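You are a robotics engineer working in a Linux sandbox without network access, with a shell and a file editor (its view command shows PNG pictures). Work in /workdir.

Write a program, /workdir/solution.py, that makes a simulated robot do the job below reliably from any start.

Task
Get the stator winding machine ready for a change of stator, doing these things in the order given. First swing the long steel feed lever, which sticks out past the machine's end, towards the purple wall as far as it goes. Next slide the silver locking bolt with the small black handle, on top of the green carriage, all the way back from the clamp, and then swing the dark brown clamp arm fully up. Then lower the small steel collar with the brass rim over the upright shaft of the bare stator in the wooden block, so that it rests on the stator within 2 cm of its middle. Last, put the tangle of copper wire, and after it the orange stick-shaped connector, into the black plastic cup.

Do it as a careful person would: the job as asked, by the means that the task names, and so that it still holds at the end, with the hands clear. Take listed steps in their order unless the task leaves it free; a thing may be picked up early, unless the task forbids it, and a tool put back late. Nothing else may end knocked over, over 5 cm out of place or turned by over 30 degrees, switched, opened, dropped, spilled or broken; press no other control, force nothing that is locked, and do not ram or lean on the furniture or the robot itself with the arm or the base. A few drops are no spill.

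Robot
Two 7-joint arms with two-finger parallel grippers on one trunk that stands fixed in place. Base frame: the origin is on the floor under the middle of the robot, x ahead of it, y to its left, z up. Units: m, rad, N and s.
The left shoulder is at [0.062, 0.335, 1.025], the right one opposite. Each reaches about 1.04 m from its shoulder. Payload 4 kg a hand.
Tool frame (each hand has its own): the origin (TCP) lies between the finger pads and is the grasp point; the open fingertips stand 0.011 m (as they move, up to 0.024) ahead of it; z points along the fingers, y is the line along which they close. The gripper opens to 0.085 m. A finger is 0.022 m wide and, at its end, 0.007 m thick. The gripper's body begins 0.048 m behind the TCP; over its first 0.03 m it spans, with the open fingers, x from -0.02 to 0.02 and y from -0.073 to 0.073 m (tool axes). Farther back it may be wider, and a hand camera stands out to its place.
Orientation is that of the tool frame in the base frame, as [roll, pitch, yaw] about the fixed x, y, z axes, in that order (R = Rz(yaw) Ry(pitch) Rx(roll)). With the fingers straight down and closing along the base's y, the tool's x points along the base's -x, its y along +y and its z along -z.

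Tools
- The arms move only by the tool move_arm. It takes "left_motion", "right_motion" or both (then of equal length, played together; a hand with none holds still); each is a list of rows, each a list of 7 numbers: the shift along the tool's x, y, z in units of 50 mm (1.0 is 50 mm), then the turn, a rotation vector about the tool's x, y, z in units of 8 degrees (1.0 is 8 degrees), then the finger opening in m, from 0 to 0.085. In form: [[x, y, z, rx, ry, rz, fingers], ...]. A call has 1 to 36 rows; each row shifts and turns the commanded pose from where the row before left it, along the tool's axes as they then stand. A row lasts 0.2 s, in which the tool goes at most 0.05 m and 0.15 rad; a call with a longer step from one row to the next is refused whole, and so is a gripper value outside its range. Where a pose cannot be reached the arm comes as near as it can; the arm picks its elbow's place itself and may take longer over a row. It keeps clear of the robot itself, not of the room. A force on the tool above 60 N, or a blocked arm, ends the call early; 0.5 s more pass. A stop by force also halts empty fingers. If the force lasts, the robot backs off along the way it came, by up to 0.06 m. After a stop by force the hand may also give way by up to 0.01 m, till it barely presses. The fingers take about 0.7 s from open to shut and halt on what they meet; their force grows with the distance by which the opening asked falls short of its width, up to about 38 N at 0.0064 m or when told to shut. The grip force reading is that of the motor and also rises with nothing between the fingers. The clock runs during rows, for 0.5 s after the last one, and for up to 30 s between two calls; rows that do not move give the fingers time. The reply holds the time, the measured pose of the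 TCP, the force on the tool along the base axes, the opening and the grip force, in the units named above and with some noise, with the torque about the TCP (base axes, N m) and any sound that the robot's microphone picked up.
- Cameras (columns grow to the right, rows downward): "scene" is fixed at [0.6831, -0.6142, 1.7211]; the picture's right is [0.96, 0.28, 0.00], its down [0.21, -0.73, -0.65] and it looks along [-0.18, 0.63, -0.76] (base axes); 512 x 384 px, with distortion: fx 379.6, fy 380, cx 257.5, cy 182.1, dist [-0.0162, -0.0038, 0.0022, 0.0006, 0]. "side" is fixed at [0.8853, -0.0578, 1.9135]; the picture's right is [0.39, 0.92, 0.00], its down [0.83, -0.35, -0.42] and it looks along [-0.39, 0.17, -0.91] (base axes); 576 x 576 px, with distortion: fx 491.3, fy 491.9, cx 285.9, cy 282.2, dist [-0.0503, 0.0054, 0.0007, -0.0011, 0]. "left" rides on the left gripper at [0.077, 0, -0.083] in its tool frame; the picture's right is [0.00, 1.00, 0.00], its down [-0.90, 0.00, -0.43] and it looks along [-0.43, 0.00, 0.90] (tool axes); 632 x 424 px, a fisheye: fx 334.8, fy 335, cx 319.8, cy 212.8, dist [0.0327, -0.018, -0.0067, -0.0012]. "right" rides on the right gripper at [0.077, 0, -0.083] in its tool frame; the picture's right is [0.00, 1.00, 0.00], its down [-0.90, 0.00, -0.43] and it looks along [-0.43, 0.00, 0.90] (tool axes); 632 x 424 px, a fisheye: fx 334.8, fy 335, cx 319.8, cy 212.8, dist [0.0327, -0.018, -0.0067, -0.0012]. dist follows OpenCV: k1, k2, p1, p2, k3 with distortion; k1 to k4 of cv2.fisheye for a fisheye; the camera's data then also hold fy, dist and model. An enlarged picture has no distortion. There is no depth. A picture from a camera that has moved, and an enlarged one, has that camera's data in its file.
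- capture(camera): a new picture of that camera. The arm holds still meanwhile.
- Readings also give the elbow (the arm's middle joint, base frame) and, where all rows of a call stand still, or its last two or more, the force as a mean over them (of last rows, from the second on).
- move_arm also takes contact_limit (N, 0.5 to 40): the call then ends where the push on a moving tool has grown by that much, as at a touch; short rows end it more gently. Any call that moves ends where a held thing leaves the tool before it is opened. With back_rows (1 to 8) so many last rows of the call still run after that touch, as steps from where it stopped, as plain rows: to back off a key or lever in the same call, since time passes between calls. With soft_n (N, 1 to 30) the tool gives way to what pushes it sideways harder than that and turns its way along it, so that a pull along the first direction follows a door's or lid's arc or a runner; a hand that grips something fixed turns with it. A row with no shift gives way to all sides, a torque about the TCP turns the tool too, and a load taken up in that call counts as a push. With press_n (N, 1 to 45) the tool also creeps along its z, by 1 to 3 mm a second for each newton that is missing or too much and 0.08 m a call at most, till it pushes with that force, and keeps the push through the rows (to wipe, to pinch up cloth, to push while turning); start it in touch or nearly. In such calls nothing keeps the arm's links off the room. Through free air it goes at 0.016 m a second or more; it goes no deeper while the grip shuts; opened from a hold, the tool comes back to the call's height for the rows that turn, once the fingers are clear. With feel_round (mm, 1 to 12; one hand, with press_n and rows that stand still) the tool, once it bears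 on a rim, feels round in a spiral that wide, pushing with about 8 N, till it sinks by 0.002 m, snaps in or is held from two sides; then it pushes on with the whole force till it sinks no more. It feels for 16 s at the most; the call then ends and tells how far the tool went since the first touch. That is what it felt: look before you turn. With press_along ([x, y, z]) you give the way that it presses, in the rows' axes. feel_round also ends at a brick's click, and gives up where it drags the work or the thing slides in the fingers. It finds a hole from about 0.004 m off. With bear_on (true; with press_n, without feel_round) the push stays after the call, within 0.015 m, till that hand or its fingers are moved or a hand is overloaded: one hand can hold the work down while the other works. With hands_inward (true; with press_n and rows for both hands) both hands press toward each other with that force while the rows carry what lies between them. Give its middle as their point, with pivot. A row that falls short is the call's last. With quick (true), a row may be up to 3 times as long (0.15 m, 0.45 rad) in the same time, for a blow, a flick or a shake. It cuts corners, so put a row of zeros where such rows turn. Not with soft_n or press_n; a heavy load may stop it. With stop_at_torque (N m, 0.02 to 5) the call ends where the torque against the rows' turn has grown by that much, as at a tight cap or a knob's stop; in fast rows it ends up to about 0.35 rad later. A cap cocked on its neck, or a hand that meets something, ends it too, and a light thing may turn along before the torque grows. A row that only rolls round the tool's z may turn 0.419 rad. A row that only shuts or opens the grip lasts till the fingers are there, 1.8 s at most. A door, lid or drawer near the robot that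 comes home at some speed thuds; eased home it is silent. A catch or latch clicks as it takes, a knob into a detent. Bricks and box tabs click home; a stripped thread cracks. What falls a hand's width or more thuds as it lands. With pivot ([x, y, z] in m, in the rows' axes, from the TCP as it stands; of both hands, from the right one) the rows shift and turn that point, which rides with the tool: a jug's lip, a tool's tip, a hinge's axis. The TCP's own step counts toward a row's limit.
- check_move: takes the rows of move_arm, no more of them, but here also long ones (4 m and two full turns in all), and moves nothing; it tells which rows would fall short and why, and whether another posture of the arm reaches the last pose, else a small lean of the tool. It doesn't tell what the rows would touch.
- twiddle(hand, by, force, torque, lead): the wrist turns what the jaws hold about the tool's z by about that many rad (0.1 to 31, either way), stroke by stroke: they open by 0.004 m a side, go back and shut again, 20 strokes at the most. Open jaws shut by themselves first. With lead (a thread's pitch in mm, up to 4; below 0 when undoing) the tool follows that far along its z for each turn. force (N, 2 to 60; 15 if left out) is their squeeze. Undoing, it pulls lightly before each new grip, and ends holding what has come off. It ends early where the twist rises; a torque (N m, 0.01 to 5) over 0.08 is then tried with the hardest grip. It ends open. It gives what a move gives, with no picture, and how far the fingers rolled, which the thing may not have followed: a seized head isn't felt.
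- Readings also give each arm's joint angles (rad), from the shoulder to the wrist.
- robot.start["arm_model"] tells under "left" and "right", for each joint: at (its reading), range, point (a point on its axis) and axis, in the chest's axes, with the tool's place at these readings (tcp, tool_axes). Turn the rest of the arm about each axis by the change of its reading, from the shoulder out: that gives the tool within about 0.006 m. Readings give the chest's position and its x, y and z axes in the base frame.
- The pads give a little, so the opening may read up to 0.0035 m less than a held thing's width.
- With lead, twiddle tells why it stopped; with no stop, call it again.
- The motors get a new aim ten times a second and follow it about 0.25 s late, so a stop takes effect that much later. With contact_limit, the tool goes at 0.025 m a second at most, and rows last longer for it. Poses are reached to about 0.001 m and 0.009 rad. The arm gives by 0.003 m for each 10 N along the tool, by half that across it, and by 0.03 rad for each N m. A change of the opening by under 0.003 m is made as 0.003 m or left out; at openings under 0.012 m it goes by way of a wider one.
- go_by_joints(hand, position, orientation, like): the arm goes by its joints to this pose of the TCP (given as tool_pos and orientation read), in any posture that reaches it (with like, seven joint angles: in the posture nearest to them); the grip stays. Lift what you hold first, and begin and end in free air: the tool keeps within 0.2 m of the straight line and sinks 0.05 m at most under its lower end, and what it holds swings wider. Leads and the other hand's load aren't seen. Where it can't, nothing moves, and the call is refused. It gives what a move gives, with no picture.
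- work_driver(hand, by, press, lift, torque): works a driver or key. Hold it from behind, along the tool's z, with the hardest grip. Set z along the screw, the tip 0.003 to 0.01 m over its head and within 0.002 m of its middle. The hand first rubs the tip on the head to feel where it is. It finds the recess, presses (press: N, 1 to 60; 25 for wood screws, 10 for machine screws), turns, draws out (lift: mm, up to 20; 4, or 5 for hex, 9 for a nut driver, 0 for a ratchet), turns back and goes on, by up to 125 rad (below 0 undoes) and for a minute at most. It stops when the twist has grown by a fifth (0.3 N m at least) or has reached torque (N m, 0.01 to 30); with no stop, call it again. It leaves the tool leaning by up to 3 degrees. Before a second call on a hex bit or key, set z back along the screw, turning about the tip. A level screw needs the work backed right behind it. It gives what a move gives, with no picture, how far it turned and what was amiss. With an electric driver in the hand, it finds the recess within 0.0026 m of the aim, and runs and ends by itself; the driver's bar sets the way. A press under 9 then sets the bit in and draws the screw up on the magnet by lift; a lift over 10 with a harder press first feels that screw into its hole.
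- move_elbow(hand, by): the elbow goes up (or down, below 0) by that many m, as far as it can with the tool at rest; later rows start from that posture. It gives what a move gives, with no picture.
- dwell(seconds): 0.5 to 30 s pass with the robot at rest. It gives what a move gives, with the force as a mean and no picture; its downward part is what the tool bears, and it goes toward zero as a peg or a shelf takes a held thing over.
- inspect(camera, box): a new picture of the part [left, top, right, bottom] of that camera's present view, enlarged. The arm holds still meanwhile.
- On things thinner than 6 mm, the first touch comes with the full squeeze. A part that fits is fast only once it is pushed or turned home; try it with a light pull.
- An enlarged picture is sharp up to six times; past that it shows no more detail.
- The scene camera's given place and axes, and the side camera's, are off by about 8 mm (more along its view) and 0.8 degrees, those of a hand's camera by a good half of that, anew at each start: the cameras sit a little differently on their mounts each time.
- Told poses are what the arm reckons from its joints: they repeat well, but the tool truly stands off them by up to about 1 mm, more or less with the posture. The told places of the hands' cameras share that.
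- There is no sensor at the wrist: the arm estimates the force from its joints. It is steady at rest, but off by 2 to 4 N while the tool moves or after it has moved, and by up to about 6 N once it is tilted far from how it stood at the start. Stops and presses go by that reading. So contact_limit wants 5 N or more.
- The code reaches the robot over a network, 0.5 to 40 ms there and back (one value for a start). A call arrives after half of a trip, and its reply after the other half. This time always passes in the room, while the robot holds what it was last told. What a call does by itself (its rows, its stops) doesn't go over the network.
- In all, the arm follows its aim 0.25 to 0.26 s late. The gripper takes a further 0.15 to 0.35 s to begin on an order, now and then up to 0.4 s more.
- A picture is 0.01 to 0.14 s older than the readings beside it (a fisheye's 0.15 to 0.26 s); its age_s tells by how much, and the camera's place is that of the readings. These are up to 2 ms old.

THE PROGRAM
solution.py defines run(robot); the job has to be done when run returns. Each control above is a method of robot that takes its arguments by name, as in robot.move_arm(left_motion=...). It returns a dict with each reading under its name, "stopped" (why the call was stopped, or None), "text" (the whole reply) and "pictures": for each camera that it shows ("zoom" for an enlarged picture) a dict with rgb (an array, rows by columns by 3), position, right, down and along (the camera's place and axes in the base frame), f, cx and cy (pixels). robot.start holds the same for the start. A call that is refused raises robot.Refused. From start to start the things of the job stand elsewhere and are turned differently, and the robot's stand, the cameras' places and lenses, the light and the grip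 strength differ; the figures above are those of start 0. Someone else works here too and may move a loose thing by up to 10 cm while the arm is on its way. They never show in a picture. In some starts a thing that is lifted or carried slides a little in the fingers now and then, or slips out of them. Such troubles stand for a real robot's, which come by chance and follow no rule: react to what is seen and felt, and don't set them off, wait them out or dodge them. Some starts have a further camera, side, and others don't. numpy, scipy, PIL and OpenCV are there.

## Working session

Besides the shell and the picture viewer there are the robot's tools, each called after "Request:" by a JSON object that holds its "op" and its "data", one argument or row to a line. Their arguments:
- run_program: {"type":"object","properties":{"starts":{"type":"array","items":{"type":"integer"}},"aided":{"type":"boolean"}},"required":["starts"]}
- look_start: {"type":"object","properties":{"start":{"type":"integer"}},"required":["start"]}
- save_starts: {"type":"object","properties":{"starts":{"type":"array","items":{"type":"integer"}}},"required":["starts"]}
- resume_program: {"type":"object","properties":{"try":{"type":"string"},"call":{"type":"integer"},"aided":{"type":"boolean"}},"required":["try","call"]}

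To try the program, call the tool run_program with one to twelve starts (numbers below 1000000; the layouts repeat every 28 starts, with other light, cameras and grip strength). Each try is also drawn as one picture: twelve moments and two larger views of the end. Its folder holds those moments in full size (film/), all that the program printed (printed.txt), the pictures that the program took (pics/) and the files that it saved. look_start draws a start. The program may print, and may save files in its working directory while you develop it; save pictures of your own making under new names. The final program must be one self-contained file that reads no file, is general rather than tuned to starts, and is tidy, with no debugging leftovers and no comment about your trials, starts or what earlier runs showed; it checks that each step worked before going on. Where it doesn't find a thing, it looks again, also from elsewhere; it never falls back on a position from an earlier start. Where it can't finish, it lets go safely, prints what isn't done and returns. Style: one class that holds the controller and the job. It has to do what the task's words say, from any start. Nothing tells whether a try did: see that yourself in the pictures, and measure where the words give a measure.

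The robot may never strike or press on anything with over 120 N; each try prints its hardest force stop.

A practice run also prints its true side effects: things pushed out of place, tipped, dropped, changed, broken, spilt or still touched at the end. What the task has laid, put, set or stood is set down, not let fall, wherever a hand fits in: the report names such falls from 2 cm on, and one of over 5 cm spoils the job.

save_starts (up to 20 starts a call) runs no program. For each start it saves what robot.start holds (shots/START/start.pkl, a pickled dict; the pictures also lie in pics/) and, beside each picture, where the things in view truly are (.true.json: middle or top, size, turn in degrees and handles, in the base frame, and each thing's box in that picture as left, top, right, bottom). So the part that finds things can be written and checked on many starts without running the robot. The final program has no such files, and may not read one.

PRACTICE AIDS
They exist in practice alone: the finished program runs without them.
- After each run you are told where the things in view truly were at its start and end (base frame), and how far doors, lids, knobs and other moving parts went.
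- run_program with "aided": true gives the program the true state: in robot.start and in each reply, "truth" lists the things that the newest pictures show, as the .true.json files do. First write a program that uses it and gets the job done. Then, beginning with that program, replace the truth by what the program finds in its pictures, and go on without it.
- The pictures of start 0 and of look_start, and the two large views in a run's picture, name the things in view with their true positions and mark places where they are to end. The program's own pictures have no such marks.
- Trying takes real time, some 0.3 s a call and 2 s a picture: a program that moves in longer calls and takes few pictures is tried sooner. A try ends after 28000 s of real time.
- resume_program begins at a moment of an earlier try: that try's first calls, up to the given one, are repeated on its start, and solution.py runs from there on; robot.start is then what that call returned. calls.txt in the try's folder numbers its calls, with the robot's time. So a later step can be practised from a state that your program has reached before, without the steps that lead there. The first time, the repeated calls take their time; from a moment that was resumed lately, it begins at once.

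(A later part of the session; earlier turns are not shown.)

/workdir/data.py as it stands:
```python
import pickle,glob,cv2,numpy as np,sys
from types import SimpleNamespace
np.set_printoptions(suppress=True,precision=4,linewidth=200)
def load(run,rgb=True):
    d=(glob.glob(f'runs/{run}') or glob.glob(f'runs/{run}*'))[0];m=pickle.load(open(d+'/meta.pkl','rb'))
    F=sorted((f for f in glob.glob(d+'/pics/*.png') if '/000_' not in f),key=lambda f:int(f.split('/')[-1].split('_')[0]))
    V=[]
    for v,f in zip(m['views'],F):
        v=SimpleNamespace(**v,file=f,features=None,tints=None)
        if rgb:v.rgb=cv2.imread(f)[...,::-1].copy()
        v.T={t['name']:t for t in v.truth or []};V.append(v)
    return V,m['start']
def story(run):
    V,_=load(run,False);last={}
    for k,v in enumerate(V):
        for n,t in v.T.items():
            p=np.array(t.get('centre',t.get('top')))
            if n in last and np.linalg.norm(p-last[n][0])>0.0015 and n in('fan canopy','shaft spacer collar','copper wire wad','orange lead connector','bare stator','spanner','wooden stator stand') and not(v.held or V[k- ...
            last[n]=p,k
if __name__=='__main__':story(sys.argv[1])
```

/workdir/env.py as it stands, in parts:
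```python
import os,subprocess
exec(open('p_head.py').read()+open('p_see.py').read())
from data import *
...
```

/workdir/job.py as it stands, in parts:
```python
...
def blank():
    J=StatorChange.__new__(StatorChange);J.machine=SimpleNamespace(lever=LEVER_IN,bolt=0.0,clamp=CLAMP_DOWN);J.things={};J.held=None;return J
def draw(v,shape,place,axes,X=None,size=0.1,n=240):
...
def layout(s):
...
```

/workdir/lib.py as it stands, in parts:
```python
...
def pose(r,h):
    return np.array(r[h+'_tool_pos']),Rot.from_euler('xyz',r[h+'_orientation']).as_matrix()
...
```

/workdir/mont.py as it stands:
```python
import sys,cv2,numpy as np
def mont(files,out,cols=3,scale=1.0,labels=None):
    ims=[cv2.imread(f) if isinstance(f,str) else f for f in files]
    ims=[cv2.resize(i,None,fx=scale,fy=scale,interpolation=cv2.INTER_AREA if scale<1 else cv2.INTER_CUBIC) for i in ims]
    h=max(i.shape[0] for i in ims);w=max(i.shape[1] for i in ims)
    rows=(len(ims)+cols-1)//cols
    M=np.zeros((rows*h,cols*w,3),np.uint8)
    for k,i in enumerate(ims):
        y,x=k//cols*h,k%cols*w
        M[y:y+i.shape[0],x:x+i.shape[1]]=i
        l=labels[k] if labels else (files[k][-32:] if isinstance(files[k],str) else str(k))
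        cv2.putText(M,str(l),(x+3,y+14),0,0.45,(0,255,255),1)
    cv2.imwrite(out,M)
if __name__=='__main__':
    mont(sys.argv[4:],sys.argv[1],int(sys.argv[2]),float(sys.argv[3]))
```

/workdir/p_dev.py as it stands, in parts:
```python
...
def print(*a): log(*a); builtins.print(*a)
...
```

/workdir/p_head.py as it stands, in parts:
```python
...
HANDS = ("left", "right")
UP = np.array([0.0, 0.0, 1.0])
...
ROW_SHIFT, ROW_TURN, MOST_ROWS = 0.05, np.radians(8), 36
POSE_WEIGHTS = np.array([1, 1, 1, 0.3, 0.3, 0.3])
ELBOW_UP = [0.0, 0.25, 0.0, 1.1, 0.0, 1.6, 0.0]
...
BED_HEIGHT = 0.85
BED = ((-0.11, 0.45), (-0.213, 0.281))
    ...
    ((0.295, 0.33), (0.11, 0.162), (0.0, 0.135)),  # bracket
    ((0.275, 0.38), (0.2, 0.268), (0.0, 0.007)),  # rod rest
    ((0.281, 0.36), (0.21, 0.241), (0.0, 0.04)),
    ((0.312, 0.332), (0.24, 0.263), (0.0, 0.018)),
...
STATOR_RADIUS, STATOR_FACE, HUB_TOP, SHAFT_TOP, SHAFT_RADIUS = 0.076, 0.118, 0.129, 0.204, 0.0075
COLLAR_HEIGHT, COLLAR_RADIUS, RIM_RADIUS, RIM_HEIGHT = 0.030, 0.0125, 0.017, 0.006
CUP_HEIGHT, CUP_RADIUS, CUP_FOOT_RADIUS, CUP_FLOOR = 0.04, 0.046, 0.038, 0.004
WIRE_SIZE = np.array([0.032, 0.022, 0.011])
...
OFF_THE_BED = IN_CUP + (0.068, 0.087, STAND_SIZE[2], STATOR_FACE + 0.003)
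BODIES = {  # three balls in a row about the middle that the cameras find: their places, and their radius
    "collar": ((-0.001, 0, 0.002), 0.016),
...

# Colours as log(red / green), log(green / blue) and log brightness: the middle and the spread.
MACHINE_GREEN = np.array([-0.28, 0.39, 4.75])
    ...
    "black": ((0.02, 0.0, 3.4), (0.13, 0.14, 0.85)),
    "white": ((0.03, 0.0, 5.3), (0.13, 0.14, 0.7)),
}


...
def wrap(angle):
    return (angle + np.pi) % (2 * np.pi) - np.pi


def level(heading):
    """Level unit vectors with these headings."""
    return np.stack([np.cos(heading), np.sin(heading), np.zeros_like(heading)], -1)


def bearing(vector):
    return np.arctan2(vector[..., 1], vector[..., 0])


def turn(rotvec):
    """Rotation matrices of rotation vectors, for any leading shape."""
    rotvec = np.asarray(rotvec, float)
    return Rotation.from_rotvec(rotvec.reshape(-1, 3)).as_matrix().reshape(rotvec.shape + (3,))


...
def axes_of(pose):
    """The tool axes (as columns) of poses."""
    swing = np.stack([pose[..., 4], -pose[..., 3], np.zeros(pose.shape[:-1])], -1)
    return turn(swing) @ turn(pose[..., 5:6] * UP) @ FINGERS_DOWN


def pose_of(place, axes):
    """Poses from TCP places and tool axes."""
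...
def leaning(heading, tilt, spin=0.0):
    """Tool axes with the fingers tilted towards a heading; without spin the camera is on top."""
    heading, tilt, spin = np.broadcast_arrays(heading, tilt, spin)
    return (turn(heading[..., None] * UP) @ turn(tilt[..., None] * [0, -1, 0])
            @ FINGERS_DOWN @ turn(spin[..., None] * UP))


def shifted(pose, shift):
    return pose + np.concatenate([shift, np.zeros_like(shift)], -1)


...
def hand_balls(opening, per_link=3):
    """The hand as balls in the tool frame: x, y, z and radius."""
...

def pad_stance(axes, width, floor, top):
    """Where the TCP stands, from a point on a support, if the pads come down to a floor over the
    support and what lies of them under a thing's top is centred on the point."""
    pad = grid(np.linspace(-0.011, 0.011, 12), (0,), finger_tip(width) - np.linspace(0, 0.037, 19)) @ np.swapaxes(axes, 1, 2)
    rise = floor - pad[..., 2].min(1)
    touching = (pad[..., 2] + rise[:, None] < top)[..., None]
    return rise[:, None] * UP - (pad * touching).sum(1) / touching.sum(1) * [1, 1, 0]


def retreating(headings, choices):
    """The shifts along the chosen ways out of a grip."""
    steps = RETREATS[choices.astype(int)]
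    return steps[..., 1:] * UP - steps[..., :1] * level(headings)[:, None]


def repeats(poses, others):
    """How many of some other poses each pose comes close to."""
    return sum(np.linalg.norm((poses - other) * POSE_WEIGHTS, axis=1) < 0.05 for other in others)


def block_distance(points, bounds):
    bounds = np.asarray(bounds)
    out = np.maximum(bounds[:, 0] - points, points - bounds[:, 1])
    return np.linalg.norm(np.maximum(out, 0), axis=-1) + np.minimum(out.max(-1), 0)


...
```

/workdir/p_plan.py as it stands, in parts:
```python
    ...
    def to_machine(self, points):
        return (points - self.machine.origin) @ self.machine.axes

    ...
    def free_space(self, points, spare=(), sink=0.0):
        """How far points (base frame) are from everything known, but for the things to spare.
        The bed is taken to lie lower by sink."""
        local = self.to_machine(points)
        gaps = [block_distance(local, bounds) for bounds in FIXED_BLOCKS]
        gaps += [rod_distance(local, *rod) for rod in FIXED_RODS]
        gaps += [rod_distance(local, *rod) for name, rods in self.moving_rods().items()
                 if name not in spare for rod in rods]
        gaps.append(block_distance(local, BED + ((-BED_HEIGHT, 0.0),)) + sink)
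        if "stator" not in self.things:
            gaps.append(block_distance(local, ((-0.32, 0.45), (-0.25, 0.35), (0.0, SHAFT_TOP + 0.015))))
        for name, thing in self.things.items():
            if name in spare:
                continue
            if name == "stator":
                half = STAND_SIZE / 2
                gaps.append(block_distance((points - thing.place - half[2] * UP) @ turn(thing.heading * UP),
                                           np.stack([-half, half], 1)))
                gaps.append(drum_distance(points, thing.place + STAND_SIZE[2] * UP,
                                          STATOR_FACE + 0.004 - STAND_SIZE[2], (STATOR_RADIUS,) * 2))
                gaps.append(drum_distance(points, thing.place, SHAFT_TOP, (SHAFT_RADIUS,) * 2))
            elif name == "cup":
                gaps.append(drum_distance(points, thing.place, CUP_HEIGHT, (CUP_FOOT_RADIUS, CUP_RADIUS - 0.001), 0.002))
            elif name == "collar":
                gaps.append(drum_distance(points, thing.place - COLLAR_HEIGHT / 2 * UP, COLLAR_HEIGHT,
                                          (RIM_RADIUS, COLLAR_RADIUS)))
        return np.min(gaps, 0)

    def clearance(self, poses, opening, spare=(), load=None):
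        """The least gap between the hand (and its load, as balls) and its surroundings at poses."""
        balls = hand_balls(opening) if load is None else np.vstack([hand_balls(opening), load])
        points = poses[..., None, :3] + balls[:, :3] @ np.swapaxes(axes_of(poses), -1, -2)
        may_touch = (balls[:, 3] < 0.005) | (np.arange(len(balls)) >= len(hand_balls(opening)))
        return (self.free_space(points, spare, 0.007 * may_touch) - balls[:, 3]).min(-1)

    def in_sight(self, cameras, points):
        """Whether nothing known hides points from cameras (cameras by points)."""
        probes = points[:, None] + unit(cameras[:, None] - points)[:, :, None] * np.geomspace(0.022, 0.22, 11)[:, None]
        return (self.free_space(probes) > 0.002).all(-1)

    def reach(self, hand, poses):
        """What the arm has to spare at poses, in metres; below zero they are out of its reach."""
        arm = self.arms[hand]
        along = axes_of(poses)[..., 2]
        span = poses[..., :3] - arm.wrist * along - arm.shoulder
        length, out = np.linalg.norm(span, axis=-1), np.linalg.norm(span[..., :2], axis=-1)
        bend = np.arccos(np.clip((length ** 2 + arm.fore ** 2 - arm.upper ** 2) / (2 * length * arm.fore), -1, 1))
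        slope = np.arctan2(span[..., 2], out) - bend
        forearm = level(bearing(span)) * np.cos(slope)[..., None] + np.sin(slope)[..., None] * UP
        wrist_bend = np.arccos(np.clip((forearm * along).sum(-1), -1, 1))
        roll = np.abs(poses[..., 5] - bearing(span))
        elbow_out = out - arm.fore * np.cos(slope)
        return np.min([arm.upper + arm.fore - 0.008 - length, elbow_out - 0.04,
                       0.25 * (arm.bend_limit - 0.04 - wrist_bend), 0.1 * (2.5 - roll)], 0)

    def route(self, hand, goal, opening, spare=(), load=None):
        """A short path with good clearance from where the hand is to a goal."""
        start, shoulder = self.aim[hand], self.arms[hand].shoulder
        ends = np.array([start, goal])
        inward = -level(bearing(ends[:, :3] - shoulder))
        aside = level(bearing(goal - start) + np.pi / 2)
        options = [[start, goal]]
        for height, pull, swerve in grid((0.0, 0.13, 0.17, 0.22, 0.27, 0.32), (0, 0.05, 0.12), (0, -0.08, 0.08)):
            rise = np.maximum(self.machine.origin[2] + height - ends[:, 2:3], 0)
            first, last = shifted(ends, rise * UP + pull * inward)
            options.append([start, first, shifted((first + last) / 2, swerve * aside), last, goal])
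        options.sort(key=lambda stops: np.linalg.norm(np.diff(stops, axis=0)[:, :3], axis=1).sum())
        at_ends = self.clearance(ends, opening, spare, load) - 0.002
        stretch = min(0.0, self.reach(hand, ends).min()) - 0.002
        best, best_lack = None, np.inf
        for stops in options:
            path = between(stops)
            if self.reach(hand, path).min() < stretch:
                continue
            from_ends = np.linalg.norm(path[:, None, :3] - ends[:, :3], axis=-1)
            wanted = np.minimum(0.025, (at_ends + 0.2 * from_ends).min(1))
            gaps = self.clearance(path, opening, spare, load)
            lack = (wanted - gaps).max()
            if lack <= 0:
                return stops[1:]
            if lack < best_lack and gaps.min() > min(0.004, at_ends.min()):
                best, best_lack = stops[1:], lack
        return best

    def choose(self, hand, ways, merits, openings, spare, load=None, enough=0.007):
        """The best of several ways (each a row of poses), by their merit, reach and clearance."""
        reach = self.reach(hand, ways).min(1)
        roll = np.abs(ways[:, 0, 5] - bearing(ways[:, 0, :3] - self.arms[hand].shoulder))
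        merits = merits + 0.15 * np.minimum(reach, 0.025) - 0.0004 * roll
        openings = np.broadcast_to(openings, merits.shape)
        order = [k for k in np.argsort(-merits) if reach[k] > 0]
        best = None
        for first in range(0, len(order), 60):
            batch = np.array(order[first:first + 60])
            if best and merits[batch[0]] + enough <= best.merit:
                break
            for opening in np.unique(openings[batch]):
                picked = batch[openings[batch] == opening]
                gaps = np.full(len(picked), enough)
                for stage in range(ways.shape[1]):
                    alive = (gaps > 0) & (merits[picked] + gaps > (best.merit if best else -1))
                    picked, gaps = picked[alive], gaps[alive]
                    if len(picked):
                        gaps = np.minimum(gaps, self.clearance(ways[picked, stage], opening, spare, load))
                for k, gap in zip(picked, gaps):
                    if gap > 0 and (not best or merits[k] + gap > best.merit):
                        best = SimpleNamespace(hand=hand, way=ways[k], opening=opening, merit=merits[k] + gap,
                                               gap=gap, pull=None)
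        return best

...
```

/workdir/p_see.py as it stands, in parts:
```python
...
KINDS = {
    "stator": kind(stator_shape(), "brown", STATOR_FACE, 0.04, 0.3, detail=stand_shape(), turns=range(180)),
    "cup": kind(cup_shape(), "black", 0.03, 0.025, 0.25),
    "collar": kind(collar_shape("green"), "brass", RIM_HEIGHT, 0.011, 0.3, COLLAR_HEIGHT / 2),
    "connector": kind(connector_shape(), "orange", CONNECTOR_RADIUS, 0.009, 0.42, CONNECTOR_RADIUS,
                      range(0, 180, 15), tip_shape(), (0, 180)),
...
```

View /workdir/v/a.png

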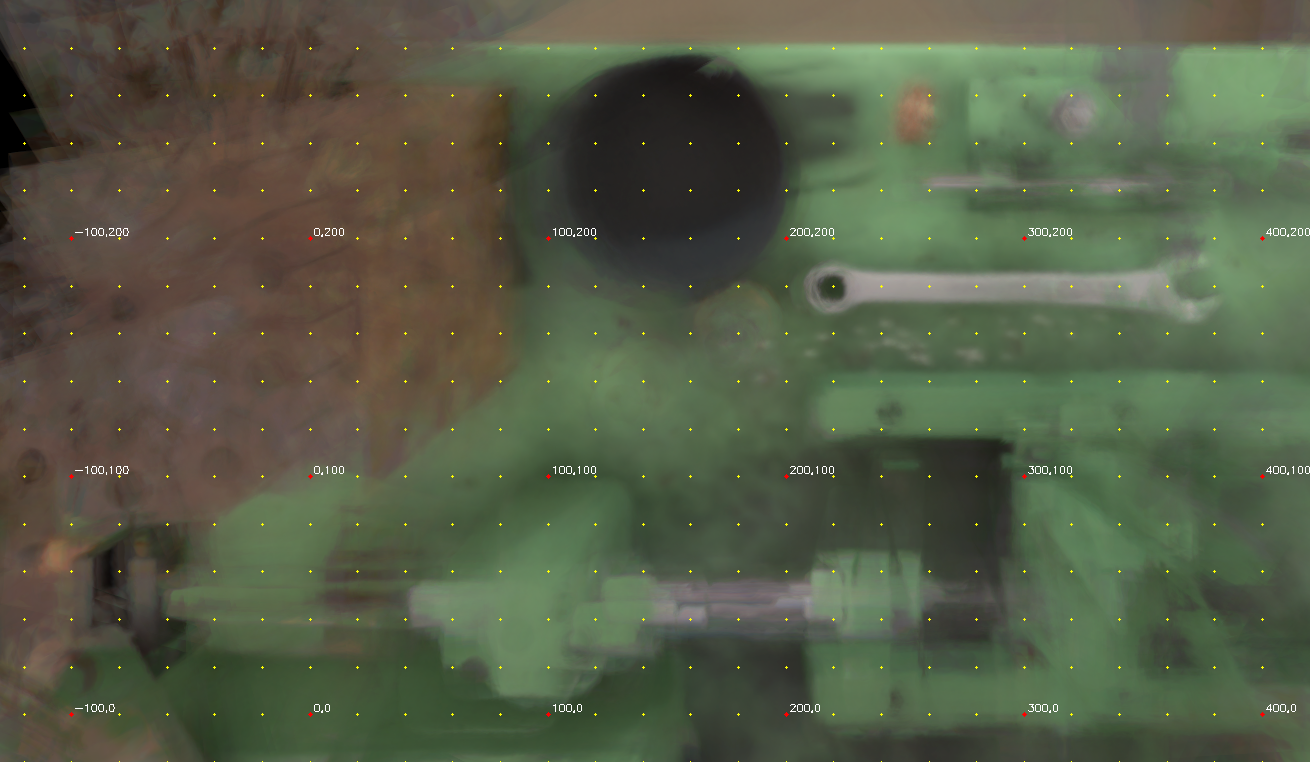

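```bash
cd /workdir; mkdir -p old2; cp p_*.py old2/; cat > ed.py <<'E'
def sub(f,a,b):
    s=open(f).read();assert s.count(a)==1,(f,a,s.count(a));open(f,'w').write(s.replace(a,b))
def cut(f,a,z,b):
    """replace from a up to (not including) z"""
    s=open(f).read();assert s.count(a)==1,(f,a,s.count(a));i=s.index(a);j=s.index(z,i+1) if z else len(s);open(f,'w').write(s[:i]+b+s[j:])
E
python3 - <<'E'
from ed import *
H='p_head.py'
sub(H,'''    ((0.275, 0.38), (0.2, 0.268), (0.0, 0.007)),  # rod rest
''','''    ((0.207, 0.385), (0.169, 0.191), (0.0, 0.007)),  # spanner
    ((0.275, 0.38), (0.2, 0.268), (0.0, 0.007)),  # rod rest
''')
sub(H,'''POSE_WEIGHTS =''','''ROOMY = 0.007
POSE_WEIGHTS =''')
cut(H,'BODIES = {','# Colours as','''FALLEN_TILT = np.radians(100.6)

# The small things: as three balls in a row about the middle that the cameras find, their width and length,
# the number of sides from which they are gripped, the hand's best tilt, and the bounds of a grip: its turn
# from such a side, its tilt, how high the pads end over the support, and how far ahead of the middle.
BODIES = {
    "collar": SimpleNamespace(balls=(-0.001, 0, 0.002), radius=0.016, width=0.025, length=None, sides=2, tilt=0.62,
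                              bounds=[(-1.6, 1.6), (0.0, 1.4), (0.008, 0.018), (-0.004, 0.002)]),
    "fallen collar": SimpleNamespace(balls=(-0.01, 0, 0.006), radius=0.015, width=0.025, length=0.022, sides=1, tilt=-0.5,
                                     bounds=[(-0.1, 0.1), (-0.8, -0.1), (0.002, 0.005), (0.009, 0.011)]),
    "wire": SimpleNamespace(balls=(-0.009, 0, 0.009), radius=0.007, width=0.022, length=0.032, sides=4, tilt=0.15,
                            bounds=[(-0.4, 0.4), (-0.4, 1.4), (0.0015, 0.004), (-0.004, 0.004)]),
    "connector": SimpleNamespace(balls=(-0.033, -0.005, 0.022), radius=0.0065, width=0.013, length=0.022, sides=2, tilt=0.2,
                                 bounds=[(-0.25, 0.25), (-0.4, 1.45), (0.0015, 0.004), (-0.024, 0.024)]),
}
RETREAT_BOUNDS = [(0.1, 1.8), (0.1, 1.8), (-0.8, 0.8)]

''')
sub(H,'''    "white": ((0.03, 0.0, 5.3), (0.13, 0.14, 0.7)),
''','''    "white": ((0.03, 0.0, 5.3), (0.13, 0.14, 0.7)),
    "steel": ((0.02, -0.01, 4.5), (0.14, 0.14, 2.2)),
''')
sub(H,'''def pad_stance(''','''HAND_BALLS = np.array([hand_balls(millimetres / 1000) for millimetres in range(90)])


def pad_stance(''')
cut(H,'def retreating(','def repeats(','''def retreating(heading, tilt, first_rise, then_rise, swerve):
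    """The shifts along ways out of grips, which go back and up in two legs, and the cost of their being odd."""
    first, then = (np.sin(rise)[:, None] * UP - np.cos(rise)[:, None] * level(way)
                   for rise, way in ((first_rise, heading), (then_rise, heading + swerve)))
    plain = np.pi / 2 - 0.3 * tilt
    shifts = np.array([[0, 15, 30, 30, 30], [0, 0, 0, 25, 55]]).T @ np.stack([first, then], 1) / 1000
    return shifts, 0.001 * (np.abs(first_rise - plain) + np.abs(then_rise - plain) + np.abs(swerve))


def want(value, enough):
    """By how much values fall short."""
    return np.maximum(enough - value, 0)


def cramp(gap):
    """The cost of small gaps."""
    return want(gap, ROOMY) + 2 * want(gap, 0.002)


def evolve(cost, bounds):
    """The numbers within bounds that cost least. Many climbers start, and the worse ones drop out;
    cost is told for each try what it has to beat."""
    dice, (low, high), brood = np.random.default_rng(0), np.transpose(bounds), 48 * min(len(bounds), 8)
    best = dice.uniform(low, high, (5 * brood, len(bounds)))
    costs = cost(best, 0.1)
    for count, spread in zip(np.repeat([24, 12, 6, 3, 1], 3), np.geomspace(0.15, 0.01, 15)):
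        keep = np.argsort(costs)[:count]
        steps = dice.standard_normal((count, brood // count, len(bounds)))
        steps *= dice.random(steps.shape) < 0.5
        steps[:, 0] = 0
        tries = np.clip(best[keep, None] + spread * (high - low) * steps, low, high)
        costs = cost(np.vstack(tries), np.repeat(costs[keep] + 1e-9, brood // count)).reshape(count, -1)
        best, costs = tries[np.arange(count), costs.argmin(1)], costs.min(1)
    return best[0]


''')
P='p_plan.py'
sub(P,'''        local = self.to_machine(points)
        gaps = [block''','''        shape, points = points.shape[:-1], np.asfortranarray(points.reshape(-1, 3))
        local = np.asfortranarray(self.to_machine(points))
        gaps = [block''')
sub(P,"((-BED_HEIGHT, 0.0),)) + sink)","((-BED_HEIGHT, 0.0),)) + np.broadcast_to(sink, shape).ravel())")
sub(P,"        return np.min(gaps, 0)\n","        return np.min(gaps, 0).reshape(shape)\n")
cut(P,"        balls = hand_balls(opening) if load","    def in_sight",'''        balls = HAND_BALLS[np.round(1000 * np.broadcast_to(opening, len(poses))).astype(int)]
        may_touch = balls[..., 3] < 0.005
        if load is not None:
            balls = np.hstack([balls, np.tile(load, (len(poses), 1, 1))])
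            may_touch = np.pad(may_touch, ((0, 0), (0, len(load))), constant_values=True)
        points = poses[:, None, :3] + balls[..., :3] @ np.swapaxes(axes_of(poses), 1, 2)
        return (self.free_space(points, spare, ROOMY * may_touch) - balls[..., 3]).min(-1)

''')
cut(P,"        elbow_out = out","    def route",'''        across = -np.sign(arm.shoulder[1]) * bearing(span)
        return np.min([arm.upper + arm.fore - 0.008 - length, 0.15 * (length - 0.29), 0.07 * (1.3 - across),
                       0.25 * (arm.bend_limit - 0.04 - wrist_bend), 0.07 * (wrist_bend - 0.15), 0.1 * (2.5 - roll),
                       out - arm.fore * np.cos(slope) - 0.04], 0)

''')
cut(P,"    def choose(",None,'''    def choose(self, hand, build, bounds, name, load=None):
        """The cheapest way for a hand that deals with a thing. From numbers within bounds, build makes ways
        (rows of poses), their costs and their openings; want of reach and of clearance costs more."""
        def judge(numbers, bars):
            ways, costs, openings = build(*numbers.T)
            reach, gaps = self.reach(hand, ways).min(1), np.full(len(ways), ROOMY)
            costs = (costs + 0.15 * want(reach, 0.025) + want(reach, 0.002)
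                     + 0.0004 * np.abs(ways[:, 0, 5] - bearing(ways[:, 0, :3] - self.arms[hand].shoulder)))
            for poses in np.swapaxes(ways, 0, 1):
                alive = costs + cramp(gaps) < bars
                if alive.any():
                    gaps[alive] = np.minimum(gaps[alive], self.clearance(poses[alive], openings[alive], (name,), load))
            return costs + cramp(gaps), ways, openings, gaps, reach

        best = evolve(lambda numbers, bars: judge(numbers, bars)[0], bounds)
        cost, way, opening, gap, reach = (values[0] for values in judge(best[None], np.inf))
        if gap < -0.001 or reach < 0:
            return None
        return SimpleNamespace(hand=hand, way=way, opening=opening, cost=cost, gap=gap, pull=None)

    def body_of(self, name):
        """A small loose thing as three balls (base frame): x, y, z and radius."""
        thing, body = self.things[name], BODIES[name]
        way = level(thing.heading) if body.length else UP
        return np.column_stack([thing.place + np.outer(body.balls, way), np.full(3, body.radius)])

    def scrape(self, name, shifts):
        """By how much a small loose thing comes too near to all but the bed, along rows of shifts from its place."""
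        body = self.body_of(name)
        room = (self.free_space(body[:, :3] + shifts[..., None, :], (name,), 1.0) - body[:, 3]).min(-1)
        return want(room, np.minimum(room[:, :1], 0.005)).max(1)

    def grips(self, name, side, askew, tilt, floor, ahead):
        """Grips on a small thing: their poses, their widths and their costs."""
        thing, body, top = self.things[name], BODIES[name], 2 * KINDS[name].middle
        facing = np.floor(side * body.sides) * 2 * np.pi / body.sides
        if body.length:
            width = body.width * np.abs(np.cos(facing + askew)) + body.length * np.abs(np.sin(facing + askew))
        else:
            width, facing, askew = np.full(len(side), body.width), facing + askew, 0
        axes = leaning(thing.heading + facing + askew, tilt)
        places = (thing.place - top / 2 * UP + pad_stance(axes, body.width, floor, top)
                  + ahead[:, None] * level(thing.heading + facing))
        leeway = np.ptp(body.bounds[2:], axis=1)
        costs = (0.005 * np.abs(tilt - body.tilt) + 0.4 * (width - body.width)
                 + 0.004 * (floor - body.bounds[2][0]) / leeway[0] + 0.008 * np.abs(ahead) / max(leeway[1], 0.012))
        return pose_of(places, axes), width, costs

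    def plan_grasp(self, hand, name):
        """The best way for a hand to take a thing: poses from the grip back to free air."""
        def build(side, askew, tilt, floor, ahead, play, *retreat):
            poses, widths, costs = self.grips(name, side, askew, tilt, floor, ahead)
            shifts, oddness = retreating(poses[:, 5], tilt, *retreat)
            costs += oddness + 0.6 * want(play, 0.011) + 2 * self.scrape(name, shifts) + 0.006 * repeats(poses, self.shunned)
            return shifted(poses[:, None], shifts), costs, widths + play

        return self.choose(hand, build, [(0, 1), *BODIES[name].bounds, (0.006, 0.011), *RETREAT_BOUNDS], name)

    def plan_drag(self, hand, name):
        """The best way for a hand's shut fingers to draw a thing over the bed to where it can well be gripped."""
        thing, body, top = self.things[name], BODIES[name], 2 * KINDS[name].middle

        def build(course, length, heading, tilt, ahead, side, grip_askew, grip_tilt, *retreat):
            pull, axes = length[:, None] * level(course), leaning(heading, tilt)
            poses = pose_of(thing.place - top / 2 * UP + pad_stance(axes, 0, np.full(len(axes), top), top + 0.001)
                            + ahead[:, None] * level(thing.heading), axes)
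            grips, widths, costs = self.grips(name, side, grip_askew, grip_tilt, body.bounds[2][0] + 0 * side, 0 * side)
            grips = shifted(grips, pull)
            shifts, oddness = retreating(heading, tilt, *retreat)
            inside = -block_distance(self.to_machine(np.vstack([thing.place, thing.place + pull])), BED + ((-1, 1),))
            costs += (cramp(self.clearance(grips, widths + 0.011, (name,))) + want(self.reach(hand, grips), 0.005)
                      + 0.004 + 0.04 * length + 0.002 * np.abs(tilt) + 0.1 * np.abs(ahead) + oddness / 2
                      + 3 * self.scrape(name, pull[:, None] * np.linspace(0, 1, 7)[:, None])
                      + 3 * want(inside[1:], min(inside[0], 0.022)) + 0.006 * repeats(poses, self.shunned))
            shifts = np.hstack([pull[:, None] * [[1], [0.5]], pull[:, None] + 0.01 * UP, shifts])
            return shifted(poses[:, None], shifts), costs, np.zeros(len(poses))

        spots = (min(0, body.balls[0] + 0.01), max(0, body.balls[2] - 0.005) * (name == "connector"))
        plan = self.choose(hand, build, [(-4, 4), (0.01, 0.1), (-3.1, 3.1), (-0.3, 1.4), spots, (0, 1),
                                         *body.bounds[:2], *RETREAT_BOUNDS], name)
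        if plan:
            plan.pull, plan.way = plan.way[0, :3] - plan.way[3, :3], plan.way[3:]
        return plan

    def hold_on(self, name, hand, pose, width):
        """How a thing lies in a hand that grips it at a pose: its middle and its balls in the tool frame,
        and the tool's axes with which it is the right way up."""
        thing, axes, balls = self.things[name], axes_of(pose), self.body_of(name)
        balls[:, :3] = (balls[:, :3] - pose[:3]) @ axes * [1, 0, 1]
        righting = turn(FALLEN_TILT * (name == "fallen collar") * axes[:, 1])
        return SimpleNamespace(name=name, hand=hand, width=width, axes=righting @ axes, balls=balls,
                               centre=(thing.place - pose[:3]) @ axes * [1, 0, 1])

    def plan_take(self, name):
        """The best grip of either hand that also serves to deliver the thing; or a drag, if that is better."""
        plans = [plan for plan in (self.plan_grasp(hand, name) for hand in HANDS) if plan]
        deliver = self.plan_seat if name in COLLARS else self.plan_drop
        for plan in plans:
            delivery = deliver(self.hold_on(name, plan.hand, plan.way[0], BODIES[name].width))
            plan.cost += 0.5 * delivery.cost if delivery else 0.05
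        if min((plan.cost for plan in plans), default=1) > 0.012:
            plans += [plan for plan in (self.plan_drag(hand, name) for hand in HANDS) if plan]
        return min(plans, key=lambda plan: plan.cost, default=None)

    def plan_seat(self, held):
        """The best way to bring the held collar down the shaft: poses from its seat to over the shaft,
        and two from which the camera sees the shaft's top ahead of the collar."""
        back = 0.02 + 0.035 * np.arccos(-held.axes[2, 2])

        def build(yaw):
            axes = turn(yaw[:, None] * UP) @ held.axes
            seats = pose_of(self.things["stator"].place + (HUB_TOP + COLLAR_HEIGHT / 2) * UP - axes @ held.centre, axes)
            ways = shifted(seats[:, None], np.outer([0, 0.03, 0.06] + 3 * [SHAFT_TOP - HUB_TOP + 0.02], UP))
            ways[:, 4:, :3] += np.array([[-back, 0.028], [-back, -0.028]]) @ np.stack([level(seats[:, 5]), axes[..., 1]], 1)
            return ways, np.zeros(len(yaw)), np.full(len(yaw), 0.04)

        return self.choose(held.hand, build, [(-4, 4)], held.name)

    def plan_drop(self, held):
        """The best way to lay the held thing in the cup: poses from the cup's floor to over its rim."""
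        cup, across = self.things["cup"].place, held.axes[:, 1]
        balls = np.vstack([held.balls, hand_balls(held.width + 0.01)[:12]])
        filling = WIRE_SIZE[2] * (held.name == "connector")

        def build(yaw, pitch, roll, x, y, over):
            axes = (turn(yaw[:, None] * UP) @ turn(pitch[:, None] * across)
                    @ turn(roll[:, None] * np.cross(UP, across)) @ held.axes)
            lowest = ((balls[:, :3] @ np.swapaxes(axes, 1, 2))[..., 2] - balls[:, 3]).min(1)
            middle = axes @ held.balls[1, :3]
            places = cup + np.column_stack([x - middle[:, 0], y - middle[:, 1], CUP_FLOOR + filling + over - lowest])
            costs = 0.2 * (over + middle[:, 2] - lowest - held.balls[1, 3]) + 0.06 * np.hypot(x, y)
            return (shifted(pose_of(places, axes)[:, None], np.outer([0, 0.02, 0.045, 0.07], UP)),
                    costs + 0.001 * (np.abs(roll) + np.abs(pitch)), np.full(len(yaw), held.width + 0.01))

        return self.choose(held.hand, build, [(-4, 4), (-1.1, 1.1), (-0.3, 0.3), (-0.012, 0.012), (-0.012, 0.012),
                                              (0.002, 0.02)], held.name, held.balls)
''')
sub(H,'''RETREAT_BOUNDS =''','''COLLARS = ("collar", "fallen collar")
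RETREAT_BOUNDS =''')
E
sed -i 's/J.held=None;return J/J.held=None;J.shunned=[];return J/' job.py
cat > t2.py <<'E'
from job import *
import time,multiprocessing as mp
def desc(g):
    p=g.way[0];t=np.linalg.norm(p[3:5])*np.sign(p[3:5]@level(p[5])[:2])
    return f"{g.hand[0]} h{wrap(p[5]-np.pi/4)*57.3:.0f} t{t*57.3:.0f} o{g.opening*1e3:.0f} g{g.gap*1e3:.0f} c{g.cost*1e3:.0f}"
def tell(w,name):
    out=''
    for _ in range(3):
        g=w.plan_take(name)
        if not g:return out+f' | {name[:4]} NONE'
        if g.pull is None:break
        out+=f' | DRAG {desc(g)} {(g.pull@w.machine.axes*1000)[:2].round()}';w.things[name].place=w.things[name].place+g.pull
    else:return out+' ENDLESS'
    H=w.hold_on(name,g.hand,g.way[0],BODIES[name].width);del w.things[name];D=w.plan_seat(H) if name in COLLARS else w.plan_drop(H)
    return out+f' | {name[:4]} {desc(g)} -> '+(desc(D) if D else 'NONE')
def one(s):
    w=layout(s);t=time.time()
    return ' '.join([str(s),*[tell(w,n) for n in('collar','wire','connector')],'%.0fs'%(time.time()-t)])
if __name__=='__main__':
    with mp.Pool(2) as P:print('\n'.join(P.map(one,(5,6,10,11,13,14,18,20,23,24))))
E
python3 t2.py
```

```text
5  | coll l h-68 t27 o36 g7 c4 -> l h-74 t27 o40 g7 c0  | DRAG l h-50 t6 o0 g7 c5 [-10.   1.] | wire l h-90 t9 o33 g7 c1 -> l h-61 t9 o32 g7 c0  | conn r h-1 t26 o24 g7 c5 -> r h-12 t29 o23 g7 c3 46s
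6  | coll l h-69 t27 o36 g7 c4 -> l h-77 t27 o40 g7 c0  | DRAG l h-43 t-0 o0 g7 c7 [-30.   5.] | wire l h-175 t8 o33 g6 c2 -> l h-62 t9 o32 g7 c0  | conn r h-1 t20 o24 g7 c4 -> r h-21 t18 o23 g7 c1 46s
10  | coll l h-114 t34 o36 g7 c1 -> l h-74 t34 o40 g7 c0  | DRAG l h-36 t9 o0 g7 c5 [-13.  -0.] | wire l h-90 t9 o33 g7 c1 -> l h-61 t9 o32 g7 c0  | conn r h-0 t25 o24 g7 c5 -> r h-5 t29 o23 g7 c2 44s
11  | coll r h-68 t30 o36 g7 c4 -> r h-34 t30 o40 g7 c0  | DRAG l h-44 t-6 o0 g7 c6 [-20.   3.] | wire l h-90 t12 o33 g7 c1 -> l h-66 t13 o32 g7 c0  | conn r h-0 t12 o24 g7 c4 -> r h-5 t10 o23 g7 c1 44s
13  | coll l h-122 t33 o36 g7 c1 -> l h-104 t33 o40 g7 c0  | DRAG l h-49 t0 o0 g7 c5 [-14.  -0.] | wire l h-90 t8 o33 g7 c1 -> l h-62 t9 o32 g7 c0  | conn r h-1 t20 o24 g7 c4 -> r h-17 t22 o23 g7 c1 35s
14  | coll l h-70 t27 o36 g6 c5 -> l h-121 t27 o40 g7 c0  | wire l h-90 t9 o29 g4 c6 -> l h-60 t9 o32 g7 c0  | conn r h-0 t16 o24 g7 c4 -> r h-18 t16 o23 g7 c1 25s
18  | coll r h-68 t28 o36 g7 c4 -> r h41 t28 o40 g7 c0  | wire l h-90 t9 o29 g3 c7 -> l h-73 t9 o32 g7 c0  | conn r h-0 t12 o24 g7 c5 -> r h-9 t11 o23 g7 c1 24s
20  | coll l h-129 t18 o36 g7 c2 -> l h-77 t18 o40 g7 c0  | wire l h-54 t18 o37 g7 c3 -> l h-99 t18 o32 g7 c1  | conn r h-0 t23 o24 g7 c4 -> r h-16 t25 o23 g7 c1 21s
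23  | coll l h-70 t27 o36 g7 c3 -> l h-79 t27 o40 g7 c0  | wire l h-90 t9 o28 g2 c8 -> l h-65 t9 o32 g7 c0  | conn r h0 t24 o24 g7 c4 -> r h-10 t26 o23 g7 c1 25s
24  | coll l h-98 t31 o36 g7 c1 -> l h-54 t31 o40 g7 c0  | wire l h2 t9 o33 g7 c1 -> l h-63 t9 o32 g7 c0  | conn r h-0 t22 o24 g7 c4 -> r h-17 t24 o23 g7 c1 21s
```

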